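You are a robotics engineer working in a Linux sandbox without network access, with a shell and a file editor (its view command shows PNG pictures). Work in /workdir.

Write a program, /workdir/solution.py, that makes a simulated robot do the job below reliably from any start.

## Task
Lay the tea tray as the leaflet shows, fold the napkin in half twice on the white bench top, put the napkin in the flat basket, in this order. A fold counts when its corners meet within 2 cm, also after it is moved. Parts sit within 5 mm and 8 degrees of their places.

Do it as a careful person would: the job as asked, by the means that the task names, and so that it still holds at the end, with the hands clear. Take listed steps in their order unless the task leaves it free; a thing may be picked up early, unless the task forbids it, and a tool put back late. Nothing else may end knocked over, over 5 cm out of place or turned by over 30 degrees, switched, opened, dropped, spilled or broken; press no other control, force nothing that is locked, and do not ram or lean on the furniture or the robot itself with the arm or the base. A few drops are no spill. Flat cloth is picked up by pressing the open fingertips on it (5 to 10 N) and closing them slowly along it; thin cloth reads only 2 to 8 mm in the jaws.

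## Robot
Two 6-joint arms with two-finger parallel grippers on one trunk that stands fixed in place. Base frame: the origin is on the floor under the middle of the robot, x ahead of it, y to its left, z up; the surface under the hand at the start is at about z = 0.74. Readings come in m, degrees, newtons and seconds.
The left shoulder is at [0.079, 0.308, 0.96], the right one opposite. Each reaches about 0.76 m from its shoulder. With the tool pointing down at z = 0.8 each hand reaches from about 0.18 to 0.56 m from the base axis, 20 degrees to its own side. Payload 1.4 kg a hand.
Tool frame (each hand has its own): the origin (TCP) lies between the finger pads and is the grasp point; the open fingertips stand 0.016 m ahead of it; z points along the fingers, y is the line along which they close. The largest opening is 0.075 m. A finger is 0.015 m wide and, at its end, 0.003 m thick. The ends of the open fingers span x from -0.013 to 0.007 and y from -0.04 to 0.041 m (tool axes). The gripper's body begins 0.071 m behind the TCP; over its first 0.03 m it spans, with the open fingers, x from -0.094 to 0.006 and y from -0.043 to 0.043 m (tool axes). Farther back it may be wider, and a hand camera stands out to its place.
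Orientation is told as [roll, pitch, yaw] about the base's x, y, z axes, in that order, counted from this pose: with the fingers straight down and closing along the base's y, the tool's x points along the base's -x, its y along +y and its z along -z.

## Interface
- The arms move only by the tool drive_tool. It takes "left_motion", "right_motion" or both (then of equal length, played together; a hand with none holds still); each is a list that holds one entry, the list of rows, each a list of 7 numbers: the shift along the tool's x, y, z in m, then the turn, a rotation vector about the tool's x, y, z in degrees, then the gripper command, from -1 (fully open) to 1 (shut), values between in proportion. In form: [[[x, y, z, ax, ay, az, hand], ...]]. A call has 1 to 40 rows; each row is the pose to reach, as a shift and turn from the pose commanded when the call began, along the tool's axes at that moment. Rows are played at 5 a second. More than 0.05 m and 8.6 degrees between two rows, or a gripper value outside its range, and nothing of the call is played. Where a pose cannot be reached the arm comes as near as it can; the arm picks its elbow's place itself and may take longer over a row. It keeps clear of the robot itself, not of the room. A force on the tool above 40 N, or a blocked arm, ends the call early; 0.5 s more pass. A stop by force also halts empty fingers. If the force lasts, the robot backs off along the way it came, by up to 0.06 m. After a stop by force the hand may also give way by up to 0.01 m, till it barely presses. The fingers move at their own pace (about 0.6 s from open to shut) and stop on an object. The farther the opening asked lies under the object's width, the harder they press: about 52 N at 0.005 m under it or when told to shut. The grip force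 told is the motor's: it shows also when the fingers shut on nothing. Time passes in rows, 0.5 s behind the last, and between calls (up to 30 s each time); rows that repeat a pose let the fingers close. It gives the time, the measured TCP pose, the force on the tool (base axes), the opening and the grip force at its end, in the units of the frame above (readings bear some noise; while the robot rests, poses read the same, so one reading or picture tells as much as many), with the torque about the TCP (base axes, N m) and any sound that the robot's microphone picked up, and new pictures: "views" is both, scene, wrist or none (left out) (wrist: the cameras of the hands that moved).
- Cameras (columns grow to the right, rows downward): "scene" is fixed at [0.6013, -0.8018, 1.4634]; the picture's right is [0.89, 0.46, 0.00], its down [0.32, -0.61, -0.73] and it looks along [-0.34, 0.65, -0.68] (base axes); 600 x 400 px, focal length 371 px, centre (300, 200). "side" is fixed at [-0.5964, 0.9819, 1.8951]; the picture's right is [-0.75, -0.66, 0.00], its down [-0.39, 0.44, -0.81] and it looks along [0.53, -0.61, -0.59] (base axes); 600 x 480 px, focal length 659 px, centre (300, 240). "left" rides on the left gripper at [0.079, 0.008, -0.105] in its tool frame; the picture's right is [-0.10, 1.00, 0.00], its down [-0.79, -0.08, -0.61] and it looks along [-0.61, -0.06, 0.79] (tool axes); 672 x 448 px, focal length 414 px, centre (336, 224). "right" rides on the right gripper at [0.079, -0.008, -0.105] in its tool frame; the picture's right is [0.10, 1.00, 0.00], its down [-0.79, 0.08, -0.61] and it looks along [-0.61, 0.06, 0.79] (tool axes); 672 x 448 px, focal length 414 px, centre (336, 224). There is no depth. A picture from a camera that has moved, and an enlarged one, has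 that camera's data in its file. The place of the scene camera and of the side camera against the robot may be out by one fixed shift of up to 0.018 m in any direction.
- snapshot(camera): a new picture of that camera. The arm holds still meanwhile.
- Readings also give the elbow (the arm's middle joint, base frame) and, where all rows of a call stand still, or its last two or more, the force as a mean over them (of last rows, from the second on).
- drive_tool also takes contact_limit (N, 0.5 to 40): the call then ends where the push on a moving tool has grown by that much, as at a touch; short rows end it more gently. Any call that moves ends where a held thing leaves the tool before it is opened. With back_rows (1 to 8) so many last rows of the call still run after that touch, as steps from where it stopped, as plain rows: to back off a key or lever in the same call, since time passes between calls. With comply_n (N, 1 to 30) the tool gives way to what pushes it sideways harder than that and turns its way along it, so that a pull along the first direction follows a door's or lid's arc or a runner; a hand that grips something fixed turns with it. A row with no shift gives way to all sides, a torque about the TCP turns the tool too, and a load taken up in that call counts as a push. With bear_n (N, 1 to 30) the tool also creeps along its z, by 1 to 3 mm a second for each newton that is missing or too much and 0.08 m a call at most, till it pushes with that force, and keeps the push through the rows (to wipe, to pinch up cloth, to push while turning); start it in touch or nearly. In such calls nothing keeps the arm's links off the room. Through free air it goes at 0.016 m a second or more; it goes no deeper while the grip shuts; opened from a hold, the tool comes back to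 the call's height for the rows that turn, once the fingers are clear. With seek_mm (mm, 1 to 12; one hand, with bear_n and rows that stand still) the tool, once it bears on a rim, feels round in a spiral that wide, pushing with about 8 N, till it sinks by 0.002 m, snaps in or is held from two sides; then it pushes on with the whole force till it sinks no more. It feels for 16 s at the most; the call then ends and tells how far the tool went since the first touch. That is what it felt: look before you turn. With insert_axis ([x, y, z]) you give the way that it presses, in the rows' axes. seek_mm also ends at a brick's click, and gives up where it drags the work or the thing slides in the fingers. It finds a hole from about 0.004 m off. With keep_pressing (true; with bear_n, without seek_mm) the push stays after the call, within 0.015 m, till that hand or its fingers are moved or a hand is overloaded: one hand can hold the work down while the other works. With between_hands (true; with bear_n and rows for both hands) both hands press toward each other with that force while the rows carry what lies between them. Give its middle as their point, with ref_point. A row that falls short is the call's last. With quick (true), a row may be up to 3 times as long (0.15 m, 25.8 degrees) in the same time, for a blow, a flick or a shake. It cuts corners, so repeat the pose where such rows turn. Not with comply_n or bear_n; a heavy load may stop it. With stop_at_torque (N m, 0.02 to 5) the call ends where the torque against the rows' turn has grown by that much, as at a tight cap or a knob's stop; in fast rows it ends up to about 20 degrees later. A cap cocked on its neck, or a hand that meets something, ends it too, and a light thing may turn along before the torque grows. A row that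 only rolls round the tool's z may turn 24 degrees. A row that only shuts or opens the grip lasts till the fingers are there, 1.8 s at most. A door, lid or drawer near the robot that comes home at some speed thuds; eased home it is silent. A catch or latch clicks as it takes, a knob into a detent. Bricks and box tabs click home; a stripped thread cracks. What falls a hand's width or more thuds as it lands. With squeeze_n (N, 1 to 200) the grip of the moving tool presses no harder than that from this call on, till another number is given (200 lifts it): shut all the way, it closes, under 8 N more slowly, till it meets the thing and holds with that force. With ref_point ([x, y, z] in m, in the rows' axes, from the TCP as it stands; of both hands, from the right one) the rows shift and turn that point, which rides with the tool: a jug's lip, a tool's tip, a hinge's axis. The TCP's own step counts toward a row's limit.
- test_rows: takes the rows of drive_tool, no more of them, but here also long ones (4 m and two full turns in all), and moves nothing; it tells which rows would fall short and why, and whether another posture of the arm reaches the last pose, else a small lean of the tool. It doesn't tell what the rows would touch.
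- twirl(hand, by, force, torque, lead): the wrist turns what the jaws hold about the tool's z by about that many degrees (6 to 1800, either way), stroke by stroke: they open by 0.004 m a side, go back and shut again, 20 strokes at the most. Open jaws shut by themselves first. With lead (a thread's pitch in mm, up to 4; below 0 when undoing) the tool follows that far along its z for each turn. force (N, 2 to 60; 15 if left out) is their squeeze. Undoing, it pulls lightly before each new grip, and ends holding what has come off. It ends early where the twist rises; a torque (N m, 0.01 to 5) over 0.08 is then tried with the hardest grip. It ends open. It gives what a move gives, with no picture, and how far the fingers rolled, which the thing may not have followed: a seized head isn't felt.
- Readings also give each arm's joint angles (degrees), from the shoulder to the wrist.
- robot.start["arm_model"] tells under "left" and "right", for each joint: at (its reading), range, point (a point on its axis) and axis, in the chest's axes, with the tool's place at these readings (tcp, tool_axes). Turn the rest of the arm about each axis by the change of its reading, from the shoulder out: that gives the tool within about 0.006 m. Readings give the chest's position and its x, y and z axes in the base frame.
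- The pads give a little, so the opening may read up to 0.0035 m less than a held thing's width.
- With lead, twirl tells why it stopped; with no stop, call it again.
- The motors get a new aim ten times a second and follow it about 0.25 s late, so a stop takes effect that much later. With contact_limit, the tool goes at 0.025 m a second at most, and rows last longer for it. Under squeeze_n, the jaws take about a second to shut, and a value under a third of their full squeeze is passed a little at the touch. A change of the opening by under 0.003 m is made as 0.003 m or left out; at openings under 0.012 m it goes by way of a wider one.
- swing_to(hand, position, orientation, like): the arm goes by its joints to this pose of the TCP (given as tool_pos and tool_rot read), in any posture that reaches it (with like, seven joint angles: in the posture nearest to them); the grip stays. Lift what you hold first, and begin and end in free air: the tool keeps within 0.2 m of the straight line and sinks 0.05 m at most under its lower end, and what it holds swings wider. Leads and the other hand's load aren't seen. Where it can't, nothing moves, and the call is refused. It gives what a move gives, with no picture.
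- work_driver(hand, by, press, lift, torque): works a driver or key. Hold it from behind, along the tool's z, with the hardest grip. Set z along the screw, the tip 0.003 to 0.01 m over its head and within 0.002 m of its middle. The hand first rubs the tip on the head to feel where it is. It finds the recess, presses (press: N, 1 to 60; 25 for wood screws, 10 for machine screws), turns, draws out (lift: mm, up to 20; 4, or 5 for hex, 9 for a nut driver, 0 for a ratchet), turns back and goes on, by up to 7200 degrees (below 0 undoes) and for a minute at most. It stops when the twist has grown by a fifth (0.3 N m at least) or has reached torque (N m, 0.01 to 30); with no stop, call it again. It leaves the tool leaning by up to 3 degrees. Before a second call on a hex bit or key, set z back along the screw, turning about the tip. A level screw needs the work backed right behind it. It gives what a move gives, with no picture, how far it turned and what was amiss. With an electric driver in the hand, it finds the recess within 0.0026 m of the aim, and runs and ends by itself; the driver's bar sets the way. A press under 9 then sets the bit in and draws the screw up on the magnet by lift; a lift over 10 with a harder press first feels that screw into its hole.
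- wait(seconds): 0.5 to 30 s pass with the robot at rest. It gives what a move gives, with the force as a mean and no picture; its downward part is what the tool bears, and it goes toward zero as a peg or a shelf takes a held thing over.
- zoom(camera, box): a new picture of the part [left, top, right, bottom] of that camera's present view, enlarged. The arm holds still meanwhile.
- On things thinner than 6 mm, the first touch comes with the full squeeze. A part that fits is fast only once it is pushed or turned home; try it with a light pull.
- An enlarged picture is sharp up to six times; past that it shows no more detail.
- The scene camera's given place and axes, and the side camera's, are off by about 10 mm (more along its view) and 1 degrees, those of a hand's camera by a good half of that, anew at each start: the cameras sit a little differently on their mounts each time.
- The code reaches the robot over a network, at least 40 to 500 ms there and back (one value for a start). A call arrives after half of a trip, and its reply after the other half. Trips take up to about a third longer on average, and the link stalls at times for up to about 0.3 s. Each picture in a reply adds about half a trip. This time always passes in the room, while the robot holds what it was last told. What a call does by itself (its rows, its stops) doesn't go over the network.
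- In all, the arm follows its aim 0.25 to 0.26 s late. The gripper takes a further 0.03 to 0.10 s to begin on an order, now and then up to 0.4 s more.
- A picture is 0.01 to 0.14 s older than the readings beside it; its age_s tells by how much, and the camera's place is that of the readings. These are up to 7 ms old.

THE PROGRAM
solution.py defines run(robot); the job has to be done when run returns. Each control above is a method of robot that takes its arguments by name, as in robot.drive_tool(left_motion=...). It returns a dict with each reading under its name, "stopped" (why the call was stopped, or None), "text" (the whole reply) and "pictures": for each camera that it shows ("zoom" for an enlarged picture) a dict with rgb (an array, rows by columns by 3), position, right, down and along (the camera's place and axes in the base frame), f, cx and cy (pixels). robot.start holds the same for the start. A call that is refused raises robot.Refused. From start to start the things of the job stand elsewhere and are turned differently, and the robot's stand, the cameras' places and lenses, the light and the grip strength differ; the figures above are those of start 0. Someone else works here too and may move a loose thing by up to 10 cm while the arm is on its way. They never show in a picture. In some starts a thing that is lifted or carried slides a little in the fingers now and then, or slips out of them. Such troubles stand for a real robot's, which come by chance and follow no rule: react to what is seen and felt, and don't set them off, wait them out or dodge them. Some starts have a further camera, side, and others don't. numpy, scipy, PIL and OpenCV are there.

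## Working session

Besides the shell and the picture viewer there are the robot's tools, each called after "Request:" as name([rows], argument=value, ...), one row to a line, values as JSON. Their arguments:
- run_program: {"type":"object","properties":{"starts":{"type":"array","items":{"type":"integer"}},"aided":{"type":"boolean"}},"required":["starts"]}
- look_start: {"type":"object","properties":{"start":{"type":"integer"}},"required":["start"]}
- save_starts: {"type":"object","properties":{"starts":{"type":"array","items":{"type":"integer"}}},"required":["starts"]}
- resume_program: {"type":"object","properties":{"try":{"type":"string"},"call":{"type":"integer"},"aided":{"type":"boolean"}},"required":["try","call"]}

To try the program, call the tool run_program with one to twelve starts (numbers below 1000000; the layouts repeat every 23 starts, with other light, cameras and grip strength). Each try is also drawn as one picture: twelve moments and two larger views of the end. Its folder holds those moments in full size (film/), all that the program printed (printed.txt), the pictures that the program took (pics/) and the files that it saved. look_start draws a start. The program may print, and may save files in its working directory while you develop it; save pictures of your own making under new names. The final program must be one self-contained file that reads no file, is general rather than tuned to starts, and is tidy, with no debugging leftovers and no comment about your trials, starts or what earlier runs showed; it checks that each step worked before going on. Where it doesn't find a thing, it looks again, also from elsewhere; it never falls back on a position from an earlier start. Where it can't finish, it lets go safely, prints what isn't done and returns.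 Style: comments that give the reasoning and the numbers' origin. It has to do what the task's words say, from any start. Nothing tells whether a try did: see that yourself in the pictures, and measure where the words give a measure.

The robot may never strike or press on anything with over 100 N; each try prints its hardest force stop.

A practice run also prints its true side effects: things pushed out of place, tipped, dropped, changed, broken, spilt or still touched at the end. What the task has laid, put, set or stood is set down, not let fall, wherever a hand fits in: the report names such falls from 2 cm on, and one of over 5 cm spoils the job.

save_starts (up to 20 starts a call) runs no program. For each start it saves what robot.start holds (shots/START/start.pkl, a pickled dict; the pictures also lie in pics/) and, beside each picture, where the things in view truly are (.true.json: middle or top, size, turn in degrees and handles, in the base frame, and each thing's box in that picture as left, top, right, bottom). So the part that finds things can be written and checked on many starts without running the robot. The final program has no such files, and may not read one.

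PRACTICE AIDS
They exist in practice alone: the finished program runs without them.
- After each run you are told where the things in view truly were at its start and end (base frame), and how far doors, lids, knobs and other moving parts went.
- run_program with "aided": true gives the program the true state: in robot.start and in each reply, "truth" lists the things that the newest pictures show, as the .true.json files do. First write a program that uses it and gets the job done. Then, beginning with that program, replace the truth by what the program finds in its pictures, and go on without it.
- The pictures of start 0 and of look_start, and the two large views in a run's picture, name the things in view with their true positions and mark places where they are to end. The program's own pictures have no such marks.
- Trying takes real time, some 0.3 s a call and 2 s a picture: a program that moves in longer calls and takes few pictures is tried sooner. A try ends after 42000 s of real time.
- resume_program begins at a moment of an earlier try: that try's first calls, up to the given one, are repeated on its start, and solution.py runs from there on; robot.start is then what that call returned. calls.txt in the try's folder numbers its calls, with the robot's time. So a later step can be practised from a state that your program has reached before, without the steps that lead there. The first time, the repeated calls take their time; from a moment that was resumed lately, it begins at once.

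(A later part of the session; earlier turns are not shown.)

```bash
cd /workdir; cat src/80_napkin.py src/90_run.py; cat exp/probe.py exp/full.py exp/nap.py exp/zd.py exp/devlog.py
```

```text
# ---------------------------------------------------------------- seeing the napkin

NAPKIN = Kind('napkin', None, [((0.14, 0.8), (-0.1, 0.035))], None)
NAPKIN_SIDE = 0.304
CLOTH_GRID = grid_over([0.13, -0.62], [0.76, 0.42], 0.001)


class Sheet(namedtuple('Sheet', 'origin way')):
    """A frame on the bench, in millimetres and degrees: v runs toward the compass direction `way`, u to its right."""

    @property
    def u(self):
        return flat(self.way - np.pi / 2)

    @property
    def v(self):
        return flat(self.way)

    def at(self, u, v, z=0):
        return at_height(self.origin, BENCH) + (u * self.u + v * self.v + z * UP) / 1000

    def local(self, points):
        return (points - self.at(0, 0)) @ np.c_[self.u, self.v, UP] * 1000

    def moved(self, u, v):
        return Sheet(self.at(u, v), self.way)

    def pinch(self, arm, u, v, z, way, lean, tilt, spin):
        return Pinch(arm, self.at(u, v, z), self.way + rad(way), *rad([lean, tilt, spin]))


def off_tray(room, points):
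    """The tray's wood is reddish too, so it must not count as cloth."""
    return (abs(room.tray.local(points)[..., :2]) > TRAY_HALF + 0.008).any(axis=-1)


class Cloth:
    """The napkin's outline as seen from above, pieced together from pictures; its edges lie about `level`."""

    def __init__(self, room, views, level):
        red, shown = np.zeros((2, *CLOTH_GRID.shape[:2]))
        for view in (view.without(room.parts) for view in views):
            red += view.from_above(tint_of(view, NAPKIN), CLOTH_GRID, level)
            shown += view.from_above(view.clear, CLOTH_GRID, level)
        red = red / np.maximum(shown, 0.9) * off_tray(room, np.insert(CLOTH_GRID, 2, BENCH, axis=-1))
        # Closing by 15 mm takes out the white stripes.
        mask = cv2.morphologyEx((red > 0.5).astype(np.uint8), cv2.MORPH_CLOSE, np.ones((15, 15)))
        contour = max(cv2.findContours(mask, cv2.RETR_EXTERNAL, cv2.CHAIN_APPROX_NONE)[0], key=len, default=())
        if len(contour) < 120:
            raise Trouble('the napkin is not to be seen')
        columns, rows = contour[:, 0].T
        self.outline = np.insert(CLOTH_GRID[rows, columns], 2, BENCH, axis=1)
        self.sure = cv2.erode((shown > 0.9).astype(np.uint8), np.ones((15, 15)))[rows, columns] > 0
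        (x, y), self.size, degrees = cv2.minAreaRect(self.outline[:, :2].astype(np.float32))
        self.middle, self.way, self.level = np.array([x, y, BENCH]), rad(degrees), level

    @property
    def folds(self):
        """How many of its two sides are halved; None if a side is neither whole nor half, within 3 cm."""
        halved = [side < 0.75 * NAPKIN_SIDE for side in self.size]
        if all(abs(side - NAPKIN_SIDE / (1 + half)) < 0.03 for side, half in zip(self.size, halved)):
            return sum(halved)
        return None

    def farthest(self, direction):
        return self.outline[(self.outline @ direction).argmax()]

    def hem(self, point, outward):
        """Where the line through a point leaves the outline in this direction."""
        near = self.outline[abs((self.outline - point) @ cross(UP, outward)) < 0.007]
        if not len(near):
            raise Trouble('the napkin has an odd shape')
        reach = (near - point) @ outward
        return point + np.median(reach[reach > reach.max() - 0.008]) * outward

    def middle_of_side(self, outward):
        """The point of a side that lies halfway between the two hems that meet it."""
        along = cross(UP, outward)
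        ends = [self.hem(self.farthest(outward + way) - 0.018 * outward, way) for way in (along, -along)]
        return self.hem((ends[0] + ends[1]) / 2, outward)

    def squared(self, way):
        """The frame in the outline's middle that runs along its sides and most nearly this way."""
        return Sheet(self.middle, way + wrapped(4 * (self.way - way)) / 4)

    def near_left(self, way):
        """The frame in the near left corner that runs along the near side, a crease.

        The crease's rounded back shows about 5 mm inside of where a finger meets it.
        """
        rough = self.squared(way)
        quarter = np.ptp(rough.local(self.outline)[:, 0]) / 4
        a, b = (self.hem(rough.at(u, 0), -rough.v) for u in (-1.3 * quarter, 1.3 * quarter))
        sheet = Sheet(a, heading(b - a) + np.pi / 2)
        left = self.hem(sheet.at(0, 35), -sheet.u)
        return Sheet(self.hem(left + 0.02 * sheet.u, -sheet.v), sheet.way).moved(-25, -6)


def outline_near(room, spot, level):
    """Look at the napkin, which lay about this spot, till all of its outline has been seen, or nearly all; else None.

    The two arms' pictures disagree by some millimetres, so the right one, which grips the creases, looks first.
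    """
    views, cloth = [], None
    for arm, swing in zip([room.body.right] * 4 + [None] * 3, (0, -35, 35, -60, 0, 60, -30)):
        views += islice(looks_at(room, spot, [swing], 0, 0.38, arm), 1)
        with suppress(Trouble):
            cloth = Cloth(room, views, level)
            if cloth.sure.mean() > 0.97:
                break
            spot = cloth.outline[~cloth.sure].mean(axis=0)
    return cloth if cloth and cloth.sure.mean() > 0.8 else None


def find_napkin(room, level):
    """Take the napkin's outline: where it should be, or else wherever looks over the whole bench show it."""
    way = room.napkin.way if room.napkin else 0.0
    room.cloth = room.napkin and outline_near(room, room.napkin.origin, level)
    for looks in (OVERVIEW[:4], OVERVIEW[4:]):
        with suppress(Trouble):
            room.cloth = room.cloth or outline_near(room, Cloth(room, looks_everywhere(room, looks), level).middle, level)
    if not room.cloth:
        raise Trouble('the napkin is not to be seen')
    room.napkin = room.cloth.squared(way)
    trace('CLOTH', np.round(room.cloth.size, 3), room.cloth.middle, round(np.degrees(room.napkin.way)), round(room.cloth.sure.mean(), 2))


def check_unmoved(room, arm):
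    """What a hand's camera shows of the napkin's outline must lie about where it was taken; gives how far off it lies."""
    now = Cloth(room, [room.body.look(arm)], room.cloth.level)
    near = now.outline[now.sure & (np.linalg.norm(now.outline - arm.tips(), axis=1) < 0.2)]
    if len(near) < 60:
        return np.zeros(3)
    taken, shifts = cKDTree(room.cloth.outline), np.insert(grid_over([-0.024] * 2, [0.025] * 2, 0.001).reshape(-1, 2), 2, 0, axis=1)
    # One straight hem tells nothing along itself, so of shifts that fit alike the least is taken.
    misfits = np.minimum(taken.query(near[::4] - shifts[:, None])[0], 0.008).mean(axis=1) + 0.02 * np.linalg.norm(shifts, axis=1)
    trace('unmoved', len(near), np.percentile(taken.query(near)[0], 70).round(3), shifts[misfits.argmin()] * 1e3, misfits.min().round(4))
    if np.percentile(taken.query(near)[0], 70) > 0.022:
        raise Trouble('the napkin has been moved')
    return shifts[misfits.argmin()]


def flat_corner(room, view, near, outward):
    """The corner, pointing `outward`, of cloth that lies flat within 5 cm of a place, and whether it shows in full."""
    cloth = Cloth(room, [view], BENCH + 0.002)
    reach = np.where(np.linalg.norm(cloth.outline - near, axis=1) < 0.05, cloth.outline @ outward, -np.inf)
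    if not np.isfinite(reach.max()):
        return near + 0.015 * outward, False
    return cloth.outline[reach.argmax()], cloth.sure[reach.argmax()]


def raised_corner(room, views, near, outward):
    """The corner, pointing `outward`, of cloth that stands in the air near a place, where two sight lines cross."""
    across_rays = []
    for view in views:
        pixels = grid_over([0.5, 0.5], view.size, 1).swapaxes(0, 1)
        red = tint_of(view, NAPKIN) * view.without(room.parts).clear * off_tray(room, view.on_level(pixels, TRAY_RIM))
        expected, beyond = view.pixels(np.array([near, near + 0.01 * outward]))
        pieces = cv2.connectedComponents(((red > 0.5) & (np.linalg.norm(pixels - expected, axis=2) < 90)).astype(np.uint8))[1]
        sizes = np.bincount(pieces.ravel())
        cloth = pixels[(pieces > 0) & (sizes[pieces] > 60)]
        if not len(cloth):
            raise Trouble('the raised corner of the napkin is not to be seen')
        ray = unit(view.rays(cloth[(cloth @ (beyond - expected)).argmax()]))
        across_rays.append(np.eye(3) - np.outer(ray, ray))
    return np.linalg.solve(sum(across_rays), sum(plane @ view.place for plane, view in zip(across_rays, views)))




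# ---------------------------------------------------------------- the job

def work_napkin(room, step, folds, worked):
    """Do a step that starts from so many folds, again if need be, till the napkin's outline shows that it worked."""
    for attempt in range(4):
        if room.cloth.folds != folds:
            raise Trouble('the napkin does not lie in the shape that this step needs')
        try:
            step(room, attempt)
        except Trouble as trouble:
            print(f'Trying again: {trouble}.')
            set_cloth_down(room)
            back_off(room)
        # Folded, the cloth's edges stand about 5 mm high.
        find_napkin(room, BENCH + 0.005)
        if worked(room.cloth):
            return
    raise Trouble('four attempts did not do it')


def fold_napkin(room):
    find_napkin(room, BENCH + 0.001)
    work_napkin(room, first_fold, 0, lambda cloth: cloth.folds == 1)
    work_napkin(room, second_fold, 1, lambda cloth: cloth.folds == 2)


def put_napkin_away(room):
    # An edge may lean on the basket's wall.
    work_napkin(room, stow, 2, lambda cloth: cloth.folds == 2 and abs(room.basket.local(cloth.outline)[:, :2]).max() < BASKET_HALF + 0.01)


def run(robot):
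    room = Room(Body(robot))
    steps = [(survey, 'finding the things'), (lay_tray, 'laying the tea tray'), (fold_napkin, 'folding the napkin twice'),
             (put_napkin_away, 'putting the napkin in the basket')]
    try:
        while steps:
            steps[0][0](room)
            del steps[0]
    except Exception as trouble:
        print(f'Giving up: {trouble}.')
    finally:
        print('Not done: ' + ', '.join(name for _, name in steps) + '.' if steps else 'All done.')
        for leave in (set_cloth_down, back_off, *(partial(Room.park, arm=arm) for arm in room.body.arms)):
            with suppress(Exception):
                leave(room)
ROOM=[None]; ORDER=[2,1,0,3]
SHOTS={'fin':(40,90,40),'apex':(90,70,60),'low':(75,70,20),'gripped':(100,70,10),'entry':(0,200,10),'in':(0,0,20)}
def fmt(L): return [str(l.round().astype(int).tolist()).replace(' ','') for l in np.atleast_2d(L)]
def picture(tag,at,arm=None):
    robot=LOG[0]; robot.tag=tag
    if arm: robot.snapshot(camera=arm.side)
    else: shot(robot,at,55)
    robot.tag=''
def probe(label,sheet,value=None,idx=None):
    robot=LOG[0]; C=nap(robot); gaps=['%.1f'%(a.gap*1e3) for a in ROOM[0].body.arms]
    if label in SHOTS and PICS[0]: picture(label,sheet.at(*SHOTS[label]))
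    if C is None: trace(label,'no truth',*gaps); return value
    C=C[ORDER]; L=sheet.local(C)
    if idx is not None:
        true=C[idx:idx+2].mean(0); miss=value-true
        if idx==0: miss[2]=0
        trace(label,*fmt(L),'seen',*fmt(sheet.local(value)),'off %d'%(np.linalg.norm(miss)*1e3)); return value if np.linalg.norm(miss)<TRUST[0] else (true if idx else at_height(true,BENCH))
    if label in('down','low','packet','gripped','entry','in','done','basket'):
        trace(label,*fmt(L-L.mean(0)),'at',*fmt(L.mean(0)),'MAX %d'%(cdist(C,C).max()*1e3),*gaps,'' if value is None else round(value))
    else: trace(label,*fmt(L),*gaps,'' if value is None else round(value))
PICS=[True]; TRUST=[.012]
def guarded(body):
    def run(robot):
        robot,room,n=setup(robot); ROOM[0]=room
        try: body(robot,room,n)
        except Trouble as e:
            import traceback; trace('GAVE UP',e,[f.name+str(f.lineno) for f in traceback.extract_tb(e.__traceback__)])
        except Exception:
            import traceback; trace(traceback.format_exc()); print('CRASH')
        finally: save_room(robot,room)
    return run
def devs(name,plan):
    trace('PLAN',name,round(plan.cost,1))

import os,traceback
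_run,_Room,_lay,_survey,_fold,_away=run,Room,lay_tray,survey,fold_napkin,put_napkin_away
class Room(_Room):
    def __init__(s,b): _Room.__init__(s,b); ROOM[0]=s
def _timed(name,f):
    def g(room):
        LOG[0].tag=name; trace('=====',name,'clock',round(LOG[0].last['clock']),'real',round(time.time()-T0)); f(room)
    return g
survey,lay_tray,fold_napkin,put_napkin_away=[_timed(n,f) for n,f in(('survey',_survey),('tray',_lay),('fold',_fold),('away',_away))]
_print=print
def print(*a,**k):
    _print(*a,**k)
    if 'file' not in k:
        e=sys.exc_info()[1]; trace('PRINT',*a,[f.name+str(f.lineno) for f in traceback.extract_tb(e.__traceback__)] if e else '')
def run(robot):
    global T0
    T0=time.time(); robot=LOG[0]=Logged(robot); TRUST[0]=1e9; PICS[0]=False
    try: _run(robot); probe('basket',basket_sheet(ROOM[0])) if ROOM[0].basket else 0
    except Exception: trace(traceback.format_exc()); _print('CRASH')
    finally: trace('===== end','clock',round(robot.last['clock']),'real',round(time.time()-T0)); save_room(robot,ROOM[0])
import os,re
def setup(robot):
    n=re.search(r'start(\d+)',os.getcwd()).group(1)
    if 'arm_model' not in robot.start or 'scene' not in robot.start.get('pictures',{}):
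        first=pickle.load(open(f'/workdir/runs/{FIRST_RUN}_start{n}/log.pkl','rb'))['start']
        now={**first,**robot.start,'pictures':first['pictures']}; robot=LOG[0]=Logged(robot); robot.start=robot.last=now; things=first['truth']
        B=Body(type('R',(),{'start':first})); B.robot=robot
        for a in B.arms: a.read(now); a.jaws=a.gap
    else:
        robot=LOG[0]=Logged(robot); B=Body(robot); things=robot.start['truth']
    room=Room(B); c=CALS[n]
    for a in B.arms:
        o,sh,m,r=map(np.array,c[a.side]); a.offset,a.shift,a.mount,a.mount_axes=o,sh,m,turn(r); B.renew_aim(a)
    room.tray,room.basket=Tray(*c['marks'][0]),Basket(*c['marks'][1]); room.unknown=0; room.leaflet=Leaflet([.69,0,BENCH],0.,1.)
    K={'small cup':CUP,'tea tin':TIN,'tea strainer':STRAINER,'teapot lid':LID,'clay teapot':TEAPOT}
    for t in things:
        if t['name'] in K:
            p=at_height(t['centre'],BENCH); R=about_z(rad(t['yaw']))
            room.parts.append(Part(K[t['name']],p-R@[.022,.0145,0]*(t['name']=='clay teapot'),R))
    return robot,room,n
FIRST_RUN='031'
def nap(robot,label=''):
    for t in robot.last.get('truth',[]):
        if t['name']=='napkin':
            C=np.array(t['own_corners']); d=lambda i,j:((C[i]-C[j])*1e3@about_z(getattr(nap,'ang',0.))).round().astype(int)[:2].tolist()
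            if label: trace('NAP',label,'top %d'%((t['top_z']-BENCH)*1e3),'open',t['lies_open'],'x',d(3,0),d(2,1),'y',d(0,1),d(3,2),'max %d'%(cdist(C,C).max()*1e3),'z',((C[:,2]-BENCH)*1e3).round().astype(int))
            return C
def shot(robot,at,half=55):
    p=robot.start['pictures']['scene']; l=np.array([p['right'],p['down'],p['along']])@(at-p['position']); u=np.array([p['cx'],p['cy']])+p['f']*l[:2]/l[2]
    robot.zoom(camera='scene',box=[int(u[0]-1.5*half),int(u[1]-half),int(u[0]+1.5*half),int(u[1]+half)])
USE='100 101 102 103 104 106 107 108 109 111 112 21'.split()
# pin, lean, gap, start depth, end depth, along
VAR=[(1,35,.075,10,10,40),(1,35,.075,6,16,40),(0,35,.064,-30,12,40),(1,48,.064,13,14,40)]
def choose(k):
    global PIN,LEAN,PACKET_GAP,START,BITE_DEPTH,BITE_ALONG
    PIN,LEAN,PACKET_GAP,START,BITE_DEPTH,BITE_ALONG=VAR[k%len(VAR)]; trace('VARIANT',k%len(VAR),*VAR[k%len(VAR)])
def short_of(pinch,by): return pinch.opened(PACKET_GAP).shifted(-by*flat(pinch.way))
def scoop_company(pinch):
    beside=short_of(pinch,max(BITE_DEPTH+20,BITE_DEPTH-START)/1e3)
    return [short_of(pinch,(BITE_DEPTH-START)/1e3),beside,beside.shifted(.04*UP)]
def plan_stow(planner, packet, limit=np.inf, crease=152):
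    (left,right), way_in, leeway = planner.gauges, lane(planner.room), ((), (-10, 10), (10, 20, -10, -20), ())
    pin=Station(packet.pinch(left,40,72,4,-90,30,0,0),((15,-15,30,-30),(-10,10),(),()),.07,lambda p:raised([p],.04))
    grip = packet.pinch(right, crease - BITE_DEPTH, BITE_ALONG, 1, 90, LEAN, 0, 90)
    stages = [[pin,Station(grip, ((), (), (10, -10, -20), ()), PACKET_GAP, scoop_company)],
                [Station(packet.pinch(right, crease - BITE_DEPTH + 8, BITE_ALONG, 22, 90, 35, 0, 90), leeway)]]
    stages += [[Station(way_in.pinch(right, 0, v, z, SLANT, lean, 0, 90), leeway)] for v, z, lean in INTO_BASKET]
    return planner.arrange(stages, limit)
def take_packet(room,packet,pin,grip):
    left,right=room.body.arms
    start,beside,above=scoop_company(grip)
    if PIN: room.park(right); hover(room,pin.shifted(.04*UP),.07)
    else: room.park(left)
    hover(room,above,PACKET_GAP)
    LOG[0].tag='above'; check_unmoved(room,right); LOG[0].tag=''
    move(room,[raised([beside],.008)]); room.body.settle([right],.001,3)
    move(room,[raised([beside],-.007)]*2,.004); feel_bench(right,beside.tips[2]-grip.tips[2])
    move(room,[raised([beside],.005),raised([start],.002)],.005); room.body.settle([right],.001,2)
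    probe('entry',packet); picture('slid',None,right)
    if PIN:
        move(room,[raised([pin],.012),raised([pin],-.004)],.005); press(room,[pin._replace(tips=at_height(pin.tips,BENCH))],7); probe('down',packet); trace('pin force',np.round(left.force,1))
    change_jaws(room,[grip.opened(.012)],.012); probe('low',packet); picture('closing',None,right)
    shut(room,[grip]); probe('gripped',packet); picture('shut',None,right)
    if PIN:
        move(room,[raised([pin],.04)],.008); room.park(left)
@guarded
def run(robot,room,n):
    i=USE.index(n) if n in USE else 0; choose(i); PICS[0]=False; TRUST[0]=1e9; right=room.body.right
    room.napkin=Sheet(at_height(nap(robot).mean(0),BENCH),0.)
    globals()['was_moved']=lambda room,thing:False
    fold_napkin(room)
    for k in range(3):
        packet=room.cloth.near_left(room.napkin.way)
        crease=packet.local(room.cloth.hem(packet.at(100,BITE_ALONG),packet.u))[0]; probe('packet',packet,crease)
        plan=plan_stow(Planner(room),packet,crease=crease); stages=plan.stages
        if not stages: trace('no plan'); return
        pin,grip=stages[0]; trace('cost',round(plan.cost,1),'pin',np.degrees([pin.way-packet.way,pin.lean]).round(),'tilt',round(np.degrees(grip.tilt)))
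        take_packet(room,packet,pin,grip)
        if k==2: break
        move(room,stages[1:2],.008); up=stages[1][0].shifted(.025*UP+.015*packet.u); move(room,[[up]],.008); probe('in',packet)
        end=grip.shifted(.009*UP+.02*packet.u)._replace(lean=rad(25)); move(room,[[end]],.008)
        let_go(room,[end],.04); move(room,[raised([right.pinch],.03)]); probe('done',packet)
        find_napkin(room,BENCH+.005)
    move(room,stages[1:2],.008); move(room,stages[2:3],.01); probe('entry',basket_sheet(room))
    move(room,stages[3:-1]); move(room,stages[-1:],.008); probe('in',basket_sheet(room)); let_go(room,stages[-1],.04)
    room.park(right); probe('basket',basket_sheet(room)); robot.tag='basketview'; list(looks_at(room,room.basket.place,[0],0,.36))
import pickle, time
class Logged:
    """dev only: records every call"""
    def __init__(s,robot):
        s.__dict__.update(r=robot,start=robot.start,Refused=robot.Refused,log=[],tag='',last=robot.start,truth={})
    def __getattr__(s,n):
        f=getattr(s.r,n)
        def call(**k):
            r=f(**k)
            if 'clock' in r: s.last=r
            rec={a:b for a,b in r.items() if a!='pictures'}
            rec['pictures']={c:dict({a:b for a,b in p.items() if a!='rgb'},png=cv2.imencode('.png',np.asarray(p['rgb']))[1]) for c,p in r.get('pictures',{}).items()}
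            s.log.append(dict(n=len(s.log)+1,call=n,args=k,tag=s.tag,r=rec))
            room=globals().get('ROOM',[None])[0]
            if room and n=='snapshot': s.log[-1]['state']=dict(parts=[(p.kind.name,p.place,p.axes) for p in room.parts],shift=[a.shift for a in room.body.arms],white=[a.white for a in room.body.arms],marks=[t and (*t.place[:2],t.yaw) for t in (room.tray,room.basket)])
            return r
        return call
    def extra(s): return [l for l in s.last['text'].split('\n') if not l.startswith(('left_','right_','chest','clock','left joints','right joints'))]
    def save(s,**k): pickle.dump(dict(start=s.start,log=s.log,**k),open('log.pkl','wb'))
LOG=[None]
def trace(*a):
    r=LOG[0]; print(len(r.log) if r else '',*[np.array2string(x,precision=3,suppress_small=True,separator=',').replace(' ','') if isinstance(x,np.ndarray) else x for x in a],file=TRACE)
    if r and a[0] in('HOP',): r.tag=a[1]
import sys,io
TRACE=open('trace.txt','w',buffering=1)

def save_room(robot,room):
    robot.save(cal={a.side:(a.offset,a.shift,a.mount,a.mount_axes) for a in room.body.arms},marks=[t and (*t.place[:2],t.yaw) for t in (room.tray,room.basket)])
```

```bash
cd /workdir; cat src/70_tray.py
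```

```text
# ---------------------------------------------------------------- laying the tray

# Where a part belongs: on a ring of the tray, or at `offset` from the foot of its `host`, the teapot.
# `turned` parts must also face the way the tray does. It waits `hover` above that and is let go at `drop`.
Seat = namedtuple('Seat', 'ring turned host offset hover drop', defaults=(0, False, None, 0, 0.028, 0.0))
TEAPOT_SEAT = Seat(0, turned=True)
Hold = namedtuple('Hold', 'cost axes')
Hop = namedtuple('Hop', 'cost arm pick_axes spot put_axes')

YAWS = rad(np.arange(0, 360, 15))
TILTS = (0, 8, 16, 24, 32, 40, 46, 52, 58, 64)
# Seen at a slant, an error in height shows as one in place; so a part is seated by a steep hand.
STEEP_TILTS = TILTS[:4]
HOVER = 0.065
CARRY_STEP = 0.028
# How far a part may sit off in the fingers (ahead, sideways, up): the jaws centre it, but it can swing between them.
IN_HAND = np.array([0.004, 0.001, 0.004, 0.02, 0.06, 0.05])


def seat_pose(room, part, seat):
    """The part as it is to stand in the end."""
    place = seat.host.place + seat.offset if seat.host else room.tray.ring(seat.ring)
    return Part(part.kind, place, room.tray.axes if seat.turned else about_z(part.yaw))


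def grip_place(part, axes):
    return part.at(part.kind.grip.height * UP) - part.kind.grip.ahead * axes[:, 2]


def open_for(part, margin=0.012):
    return min(FULL_GAP, part.kind.grip.width + 2 * margin)


def holds(room, arm, part, pose, tilts, gap, near=(), rise=0.0):
    """The ways in which an arm can hold a part at a pose and `rise` above it, by tilt and yaw in the part's frame."""
    kept = room.parts
    room.parts = room.others(part) + [pose]
    clearance = room.gauge(arm, [pose, *near], alone=True)
    room.parts = kept
    found = {}
    for tilt, (index, yaw) in product(tilts, enumerate(YAWS)):
        axes = hand_axes(pose.yaw + yaw, rad(tilt))
        place = grip_place(pose, axes)
        there = arm.solve(place, axes)
        before = None if there is None else arm.solve(place - HOVER * axes[:, 2], axes, there)
        if before is None or rise and arm.solve(place + rise * UP, axes, there) is None:
            continue
        space = min(clearance(q, gap) for q in (there, (there + before) / 2, before))
        if space > 0.003:
            slack = min(np.minimum(q - arm.low, arm.high - q).min() for q in (there, before))
            found[tilt, index] = Hold(tilt / 30 + 150 * max(0, 0.016 - space) + 8 * max(0, 0.25 - slack)
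                                      + 2 * max(0, EASY_ELBOW - there[2]) + 0.15 * abs(there[5]), axes)
    return found


def best_hop(room, arm, part, picks, spot, tilts, turned, near=()):
    """The best way to take the part to a spot with one of these holds, or None."""
    puts = holds(room, arm, part, spot, sorted({tilt for tilt, _ in picks} & set(tilts)), open_for(part, 0.005), near, 0.05)
    hops = [Hop(pick.cost + put.cost + 0.1 * abs(turn_of(put.axes @ pick.axes.T)[2]), arm, pick.axes, spot, put.axes)
            for (tilt, yaw), pick in picks.items() for (put_tilt, put_yaw), put in puts.items()
            if tilt == put_tilt and (yaw == put_yaw or not turned)]
    return min(hops, key=lambda hop: hop.cost, default=None)


def free_spots(room, part, arm):
    """Places on the bench where a part can wait for the left hand, the handiest first."""
    spots = np.insert(grid_over([0.29, -0.16], [0.54, 0.6], 0.03).reshape(-1, 2), 2, BENCH, axis=1)
    space = np.min([np.linalg.norm((spots - other.place)[:, :2], axis=1) - other.kind.shape.radius
                    for other in room.others(part)]
                   + [(abs(thing.local(spots)[:, :2]) - half).max(axis=1)
                      for thing, half in ((room.tray, TRAY_HALF), (room.basket, BASKET_HALF))], axis=0) - part.kind.shape.radius
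    carry = np.linalg.norm(spots - part.place, axis=1)
    reach = np.array([[one.bearing(spot)[1] for one in (room.body.left, arm)] for spot in spots])
    cost = carry + 6 * np.maximum(reach - [0.42, 0.52], 0).sum(axis=1) + 10 * np.maximum(0.08 - space, 0)
    return [spots[i] for i in np.argsort(cost) if space[i] > 0.03 and carry[i] > 0.05]


def plan_hop(room, part, seat):
    """The next move of a part (None if there is none), and whether it ends in the seat or only on the way there."""
    if off_tray(room, part.place):
        part.place = at_height(part.place, BENCH)
    # At the low knob of the lid, a greater tilt than 46 degrees brings the hand's camera down to the bench.
    tilts = [tilt for tilt in TILTS if tilt <= 46 or part.kind is not LID]
    picks = {arm: holds(room, arm, part, part, tilts, open_for(part), hosts(room, seat)) for arm in room.body.arms}
    goal = seat_pose(room, part, seat)
    hops = [best_hop(room, arm, part, picks[arm], goal, STEEP_TILTS, seat.turned, hosts(room, seat)) for arm in picks]
    hops = [hop for hop in hops if hop]
    if hops and min(hop.cost for hop in hops) < 4.5:
        return min(hops, key=lambda hop: hop.cost), True
    for arm in sorted(picks, key=lambda arm: min((hold.cost for hold in picks[arm].values()), default=np.inf)):
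        for place in free_spots(room, part, arm)[:24:4] if picks[arm] else ():
            hop = best_hop(room, arm, part, picks[arm], Part(part.kind, place, about_z(part.yaw)), TILTS, False)
            if hop:
                return hop, False
    return (hops[0], True) if hops else (None, False)


def hosts(room, seat):
    """The parts that something in this seat rests on."""
    return [part for part in room.parts if seat.host and part.kind in (TEAPOT, STRAINER)
            and apart(part.place, seat.host.place) < 0.01]


def glide(room, arm, place, axes, step=0.015, **options):
    """Move the hand in a straight line."""
    track = straight(arm, arm.goal, place, axes)
    if track is None:
        raise Trouble(f'the {arm.side} arm does not reach that far')
    room.follow(arm, track, step, **options)


def set_jaws(room, arm, gap, **options):
    room.body.play({arm: [arm.goal] * 2}, {arm: gap}, **options)


def as_seen(room, part):
    """What shows of a part, and the parts that may hide it: on the teapot just its top, which nothing hides."""
    if part.place[2] < TRAY_FLOOR + 0.015:
        return part, room.others(part)
    return Part(FLANGE if part.kind is STRAINER else part.kind, part.place, part.axes), []


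def look_at(room, view, part, shift, height):
    """Correct a standing part's place by a fresh picture; False if it is not about there."""
    shown, others = as_seen(room, part)
    seen = shown.fitted(view, standing(part.kind, shift, height), others, reach=shift)
    if seen.score < 0.7:
        found = search_parts(part.kind, view, part.place - 0.045, part.place + 0.045, part.place[2], others)
        seen = max(found + [seen], key=lambda one: one.score)
    trace('look', part.kind.name, round(seen.score, 2), ((seen.place - part.place) * 1e3).round(1))
    # Seen from low down, the lid's dome mirrors the bench, and half of its outline is lost.
    if seen.score < (0.3 if part.kind is LID else 0.5):
        return False
    if part.kind is TIN:
        seen.axes = part.axes
        room.label_known &= apart(seen.place, part.place) < 0.012
        room.note_label(seen, view, others)
    part.become(seen)
    return True


def find_again(room, part):
    """Look for a part: where it should be, then round that place, then all over the bench and the tray."""
    room.unknown = 0.08
    try:
        near = looks_at(room, part.middle, (0, 45, -45), 5, 0.3)
        views = list(islice(near, 1))
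        if views and look_at(room, views[0], part, 0.012, 0.004):
            return
        room.label_known &= part.kind is not TIN
        levels = (*WORK_AREA, BENCH), (room.tray.place - 0.16, room.tray.place + 0.16, TRAY_FLOOR)
        for looks in (None, OVERVIEW[:4], OVERVIEW[4:]):
            views += looks_everywhere(room, looks) if looks else near
            found = [one for level in levels for one in agreed_parts(part.kind, views, *level, room.others(part))]
            if found and max(one.score for one in found) > 0.55:
                part.become(max(found, key=lambda one: one.score))
                return
    finally:
        room.unknown = 0.0
    raise Trouble(f'the {part.kind.name} is not to be seen')


def find_label(room, tin):
    """Look at the tin from its sides till an edge of the label is seen."""
    if not room.label_known:
        for view in looks_at(room, tin.middle, (60, -60, 0, 100, -100), 20, 0.24):
            seek_label(room, tin, view)
            if room.label_known:
                break


def pick_up(room, part, hop):
    """Take a part and lift it a little; False if it turns out to stand elsewhere."""
    arm, axes, gap, planned = hop.arm, hop.pick_axes, open_for(part), part.place
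    room.park(room.body.other(arm))
    hover = arm.solve(grip_place(part, axes) - HOVER * axes[:, 2], axes)
    if hover is None or not room.go(arm, hover, gap, [part]):
        raise Trouble(f'no clear way to the {part.kind.name}')
    if not look_at(room, room.body.look(arm), part, 0.012, 0.004):
        raise Trouble(f'the {part.kind.name} is not where it was')
    if apart(part.place, planned) > 0.025:
        return False
    glide(room, arm, grip_place(part, axes) - 0.035 * axes[:, 2], axes)
    room.body.settle([arm], 0.0015, 2)
    planned = part.place
    if not look_at(room, room.body.look(arm), part, 0.006, 0.003) or apart(part.place, planned) > 0.01:
        raise Trouble(f'the {part.kind.name} is not where it was')
    glide(room, arm, grip_place(part, axes), axes, 0.006)
    room.body.settle([arm], 0.001, 3)
    set_jaws(room, arm, 0.0, squeeze_n=part.kind.grip.squeeze)
    place, axes = arm.pose()
    trace('grip', part.kind.name, arm.gap, ((place - grip_place(part, axes)) * 1e3).round(1))
    # The jaws have drawn the part to their middle.
    part.place = part.place + axes[:, 1] * (axes[:, 1] @ (place - grip_place(part, axes)))
    arm.load, arm.held = part, ((part.place - place) @ axes, axes.T @ part.axes)
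    arm.way_back = hop._replace(spot=copy(part), put_axes=hop.pick_axes)
    check_grip(arm)
    room.follow(arm, lifted(arm, arm.goal, place[2] + Seat().hover), 0.012)
    return True


def check_grip(arm):
    """The pads give by up to 3.5 mm, so the opening reads that much under the width."""
    if not -0.007 < arm.gap - arm.load.kind.grip.width < 0.003:
        raise Trouble(f'the {arm.load.kind.name} is not in the fingers')


def carried(arm, q=None):
    place, axes = arm.pose(q)
    return Part(arm.load.kind, place + axes @ arm.held[0], axes @ arm.held[1])


def look_at_load(room, arm):
    """Measure how the part sits in the fingers, as it may have slid; gives the picture."""
    check_grip(arm)
    view, expected = room.body.look(arm), carried(arm)
    leeway = IN_HAND * [1, 1, 1, 1, 1, 1 if expected.kind is TEAPOT else 0.02]
    frame = about_z(heading(arm.pose()[1][:, 1]) - np.pi / 2)
    seen = expected.fitted(view, leeway, reach=0.004, frame=frame)
    if seen.score < 0.8:
        seen = max(seen, expected.fitted(view, 3 * leeway, reach=0.012, frame=frame), key=lambda one: one.score)
    trace('load', round(seen.score, 2), ((seen.place - expected.place) * 1e3).round(1),
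          np.degrees(turn_of(seen.axes @ expected.axes.T)).round(1))
    if seen.score > 0.45:
        if seen.kind is TIN:
            room.note_label(seen, view)
        place, axes = arm.pose(view.q)
        arm.held = (seen.place - place) @ axes, axes.T @ seen.axes
    arm.load.become(carried(arm))
    return view


def hand_for(arm, place, axes, yaw=None):
    """The tool pose, near these axes, that has the held part upright at a place (and facing `yaw`)."""
    lean = cross(axes @ arm.held[1][:, 2], UP)
    axes = turn(lean) @ axes
    if yaw is not None:
        axes = about_z(wrapped(yaw - heading(axes @ arm.held[1][:, 0]))) @ axes
    return place - axes @ arm.held[0], axes


def seat_in(room, view, part, seat):
    """Where this picture shows the seat, which takes the arm's remaining error out; None if it does not tell."""
    if seat.host:
        covers = [Part(FLANGE, other.place) for other in hosts(room, seat) if other.kind is STRAINER and other is not part]
        seen = seat.host.fitted(view, standing(TEAPOT, 0.005, 0.0015), [part, *covers], reach=0.005)
        trace('host', round(seen.score, 2), ((seen.place - seat.host.place) * 1e3).round(1))
        return seen.place + seat.offset if seen.score > 0.3 else None
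    for shown in (view.without(room.parts, 1), view):
        with suppress(Trouble):
            seen = room.tray.sight(shown, np.array([0.005, 0.005, 0.0015, 0.005, 0.005, 0.008])).seen
            place = view.place + view.axes @ seen.axes.T @ (room.tray.local(room.tray.ring(seat.ring)) - seen.place)
            trace('ring', ((place - room.tray.ring(seat.ring)) * 1e3).round(1), '' if shown is not view else 'bare')
            return place
    trace('ring unseen')
    return None


def put_down(room, part, hop, seat, wary=False):
    """Carry the held part low over the bench to a spot, or to its seat, and set it down there.

    If `wary`, it gives up on a seat that does not show within the arm's own error, 7 mm, of where it should be.
    """
    arm, place, axes = hop.arm, hop.spot.place, hop.put_axes
    yaw = hop.spot.yaw if seat and seat.turned else None
    hover, drop = (seat.hover, seat.drop) if seat else (Seat().hover, 0.0)
    look_at_load(room, arm)
    goal = arm.solve(*hand_for(arm, place + hover * UP, axes, yaw))
    track = None if goal is None else room.route(arm, goal, arm.gap)
    if not track:
        raise Trouble(f'no clear way for the {part.kind.name}')
    room.follow(arm, track, CARRY_STEP)
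    # Over a seat the hand looks, comes nearer, and looks again.
    for height in (hover - 0.007 if seat.host else 0.010,) * 2 if seat else (0.010,):
        view = look_at_load(room, arm)
        seen = seat and seat_in(room, view, part, seat)
        place = place if seen is None else seen
        glide(room, arm, *hand_for(arm, place + height * UP, axes, yaw))
        room.body.settle([arm], 0.0008, 3)
    if seat and (wary or seat.host) and place is hop.spot.place or wary and apart(place, hop.spot.place) > 0.007:
        raise Trouble(f'the place of the {part.kind.name} is not where it was')
    trace('before', ((carried(arm).place - place) * 1e3).round(1))
    # The joints' friction leads the hand astray on the way down, so it is set right once more just short of the end.
    glide(room, arm, *hand_for(arm, place + (drop + 0.004) * UP, axes, yaw), 0.005)
    room.body.settle([arm], 0.0008, 2)
    glide(room, arm, *hand_for(arm, place + drop * UP, axes, yaw), 0.004)
    trace('down', ((carried(arm).place - place) * 1e3).round(1), arm.force)
    release(room, arm, hop.spot.place[2])


def release(room, arm, level):
    """Open the fingers a little and draw them off the part, which then stands on that level."""
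    part, (place, axes) = arm.load, arm.pose(arm.goal)
    part.become(Part(part.kind, at_height(carried(arm).place, level), about_z(carried(arm).yaw)))
    set_jaws(room, arm, open_for(part, 0.005))
    arm.load = None
    glide(room, arm, place - HOVER * axes[:, 2], axes)


def sits_right(room, part, seat, views, share):
    """Whether the first of these pictures that shows part and seat has it within a share of the task's tolerance."""
    for view in views:
        goal = seat_in(room, view, part, seat)
        if goal is not None:
            break
    else:
        raise Trouble(f'the place of the {part.kind.name} is not to be seen')
    shown, others = as_seen(room, part)
    lean = 0.04 if seat.host else 1e-3
    seen = Part(shown.kind, goal, part.axes).fitted(
        view, np.array([0.005, 0.005, 0.001, lean, lean, 0.1 if part.kind is TEAPOT else 1e-3]), others, reach=0.005)
    if seen.score < 0.4:
        trace('CHECK', part.kind.name, round(seen.score, 2))
        raise Trouble(f'the {part.kind.name} is not in its place')
    part.become(Part(part.kind, seat_pose(room, part, seat).place + seen.place - goal, about_z(seen.yaw)))
    if part.kind is TIN:
        room.label_known = False
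        seek_label(room, part, view)
        find_label(room, part)
    off, lean = apart(seen.place, goal), np.degrees(np.arccos(min(1.0, seen.axes[2, 2])))
    askew = abs(np.degrees(wrapped(part.yaw - room.tray.yaw))) * seat.turned
    trace('CHECK', part.kind.name, round(seen.score, 2), ((seen.place - goal) * 1e3).round(1), round(lean, 1), round(askew, 1))
    # The task allows 5 mm and 8 degrees. The teapot's neck centres what lies level in it.
    return max(off / 0.005, lean / 8, askew / 8) < (0.9 if seat.host else share)


def put_back(room, arm):
    """Return a held part to where it was taken from or, failing that, set it down where it is."""
    try:
        put_down(room, arm.load, arm.way_back, None)
    except Trouble:
        if arm.load:
            foot, (place, axes) = carried(arm).place, arm.pose()
            level = TRAY_FLOOR if (abs(room.tray.local(foot)[:2]) < TRAY_HALF).all() else BENCH
            with suppress(Trouble):
                if arm.gap > 0.5 * arm.load.kind.grip.width:
                    glide(room, arm, place - (foot[2] - level) * UP, axes, 0.005, contact_limit=18)
            release(room, arm, level)


def back_off(room):
    """After trouble: set down what is still held, and draw both hands up."""
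    for arm in room.body.arms:
        room.body.renew_aim(arm)
        if arm.load:
            put_back(room, arm)
        room.follow(arm, lifted(arm, arm.goal, BENCH + 0.13), 0.02)


def draw_near(room, part):
    """Hook the shut fingers over the lid's knob and draw it toward the robot.

    With its camera to one side the hand can lean farther, and so reach farther, than it can for a grip.
    """
    arm = min(room.body.arms, key=lambda arm: arm.bearing(part.place)[1])
    way, clearance = arm.bearing(part.place)[0], room.gauge(arm, [part], alone=True, touching=True)
    # With the fingertips here, the lower finger's back rests on the knob's far edge, 10 mm from its end.
    hook = 0.017 * flat(way) + 0.025 * UP
    for lean, spin in product((58, 62, 66, 70), (90, -90)) if part.kind is LID else ():
        pinch = Pinch(arm, part.place + hook, way, rad(lean), 0.0, rad(spin))
        q = pinch.posture()
        if q is not None and q[2] > TIGHT_ELBOW and clearance(q, 0.0) > 0.002:
            break
    else:
        raise Trouble(f'no hand can get hold of the {part.kind.name}')
    room.park(room.body.other(arm))
    hover(room, pinch.backed(0.06), 0.04)
    room.body.settle([arm], 0.002, 2)
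    if not look_at(room, room.body.look(arm), part, 0.012, 0.004):
        raise Trouble('the lid is not where it was')
    pinch = pinch._replace(tips=part.place + hook)
    change_jaws(room, [pinch.backed(0.04).shifted(0.012 * UP)], 0.0)
    move(room, [raised([pinch], 0.012)], 0.008)
    room.body.settle([arm], 0.0015, 3)
    move(room, [[pinch]], 0.004)
    move(room, [[pinch]], rows=5, pushes={arm: np.linspace(0.5, 2.5, 5)})
    trace('hook', lean, (arm.tips() - pinch.tips) * 1e3, arm.force, np.degrees(arm.q[2]))
    move(room, [[pinch.shifted(-0.06 * flat(way))]], 0.005, pushes={arm: 2.5})
    trace('drawn', (arm.tips() - arm.pinch.tips) * 1e3, arm.force)
    move(room, [[arm.pinch]], rows=5, pushes={arm: np.linspace(2, 0, 5)})
    move(room, [raised([arm.pinch], 0.03)], 0.008)
    part.place = part.place - 0.055 * flat(way)


def check_teapot(room, seat):
    """See that the teapot, which is to take a part, is still in its own seat, or bring it back with what it holds."""
    inside = [part for part in hosts(room, seat) if part is not seat.host]
    room.parts = [part for part in room.parts if part not in inside]
    try:
        find_again(room, seat.host)
        if apart(seat.host.place, room.tray.ring(TEAPOT_SEAT.ring)) > 0.008:
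            bring(room, seat.host, TEAPOT_SEAT)
    finally:
        for part in inside:
            part.place = at_height(seat.host.place, part.place[2])
        room.parts += inside


def bring(room, part, seat):
    """Move a part to its seat, hop by hop, till a picture shows it sitting right."""
    seatings, troubles, lost, views = 0, 0, False, []
    for _ in range(14):
        try:
            if lost:
                back_off(room)
                was_moved(room, room.tray)
                find_again(room, part)
                if seat.host and part.place[2] < TRAY_RIM:
                    check_teapot(room, seat)
            lost = False
            if views or np.linalg.norm(part.place - seat_pose(room, part, seat).place) < 0.012:
                seatings += 1
                views = chain(views, looks_at(room, part.middle, (0, 50, -50), 0, 0.24))
                if sits_right(room, part, seat, views, min(0.55 + 0.12 * seatings, 0.9)):
                    return
            if part.kind is TIN:
                find_label(room, part)
            hop, final = plan_hop(room, part, seat)
            if not hop:
                draw_near(room, part)
                lost = True
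                continue
            trace('HOP', part.kind.name, hop.arm.side, final, round(hop.cost, 1), hop.spot.place.round(3),
                  [(int(np.degrees(heading(a[:, 1]))) - 90, int(np.degrees(np.arccos(-a[2, 2])) + .5)) for a in (hop.pick_axes, hop.put_axes)])
            views = []
            if pick_up(room, part, hop):
                # The seat may have been moved, unless the tray has just been looked at after trouble.
                put_down(room, part, hop, seat if final else None, final and not troubles)
                views = [room.body.look(hop.arm)] if final else []
        except Trouble as trouble:
            print(f'Trying again: {trouble}.')
            troubles, lost, views = troubles + 1, True, []
            if troubles > 5:
                break
    raise Trouble(f'the {part.kind.name} could not be put in its place')


def lay_tray(room):
    """The leaflet's steps: teapot, strainer, lid, tin, and the three cups."""
    teapot, tin, *cups, lid, strainer = room.parts
    bring(room, teapot, TEAPOT_SEAT)
    # The flange (35 mm up) rests on the neck (66 mm); the fingertips reach 8 mm below it.
    bring(room, strainer, Seat(host=teapot, offset=0.031 * UP, hover=0.046, drop=0.009))
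    # The lid's rim (6 mm up) rests on the flange's top (36.5 mm).
    bring(room, lid, Seat(host=teapot, offset=strainer.place - teapot.place + 0.0305 * UP, hover=0.02))
    bring(room, tin, Seat(1, turned=True))
    # From the left to the right, so that no cup has to be carried over another.
    cups.sort(key=lambda cup: -cup.place[1])
    for cup, ring in zip(cups, sorted((2, 3, 4), key=lambda ring: -room.tray.ring(ring)[1])):
        bring(room, cup, Seat(ring))
```

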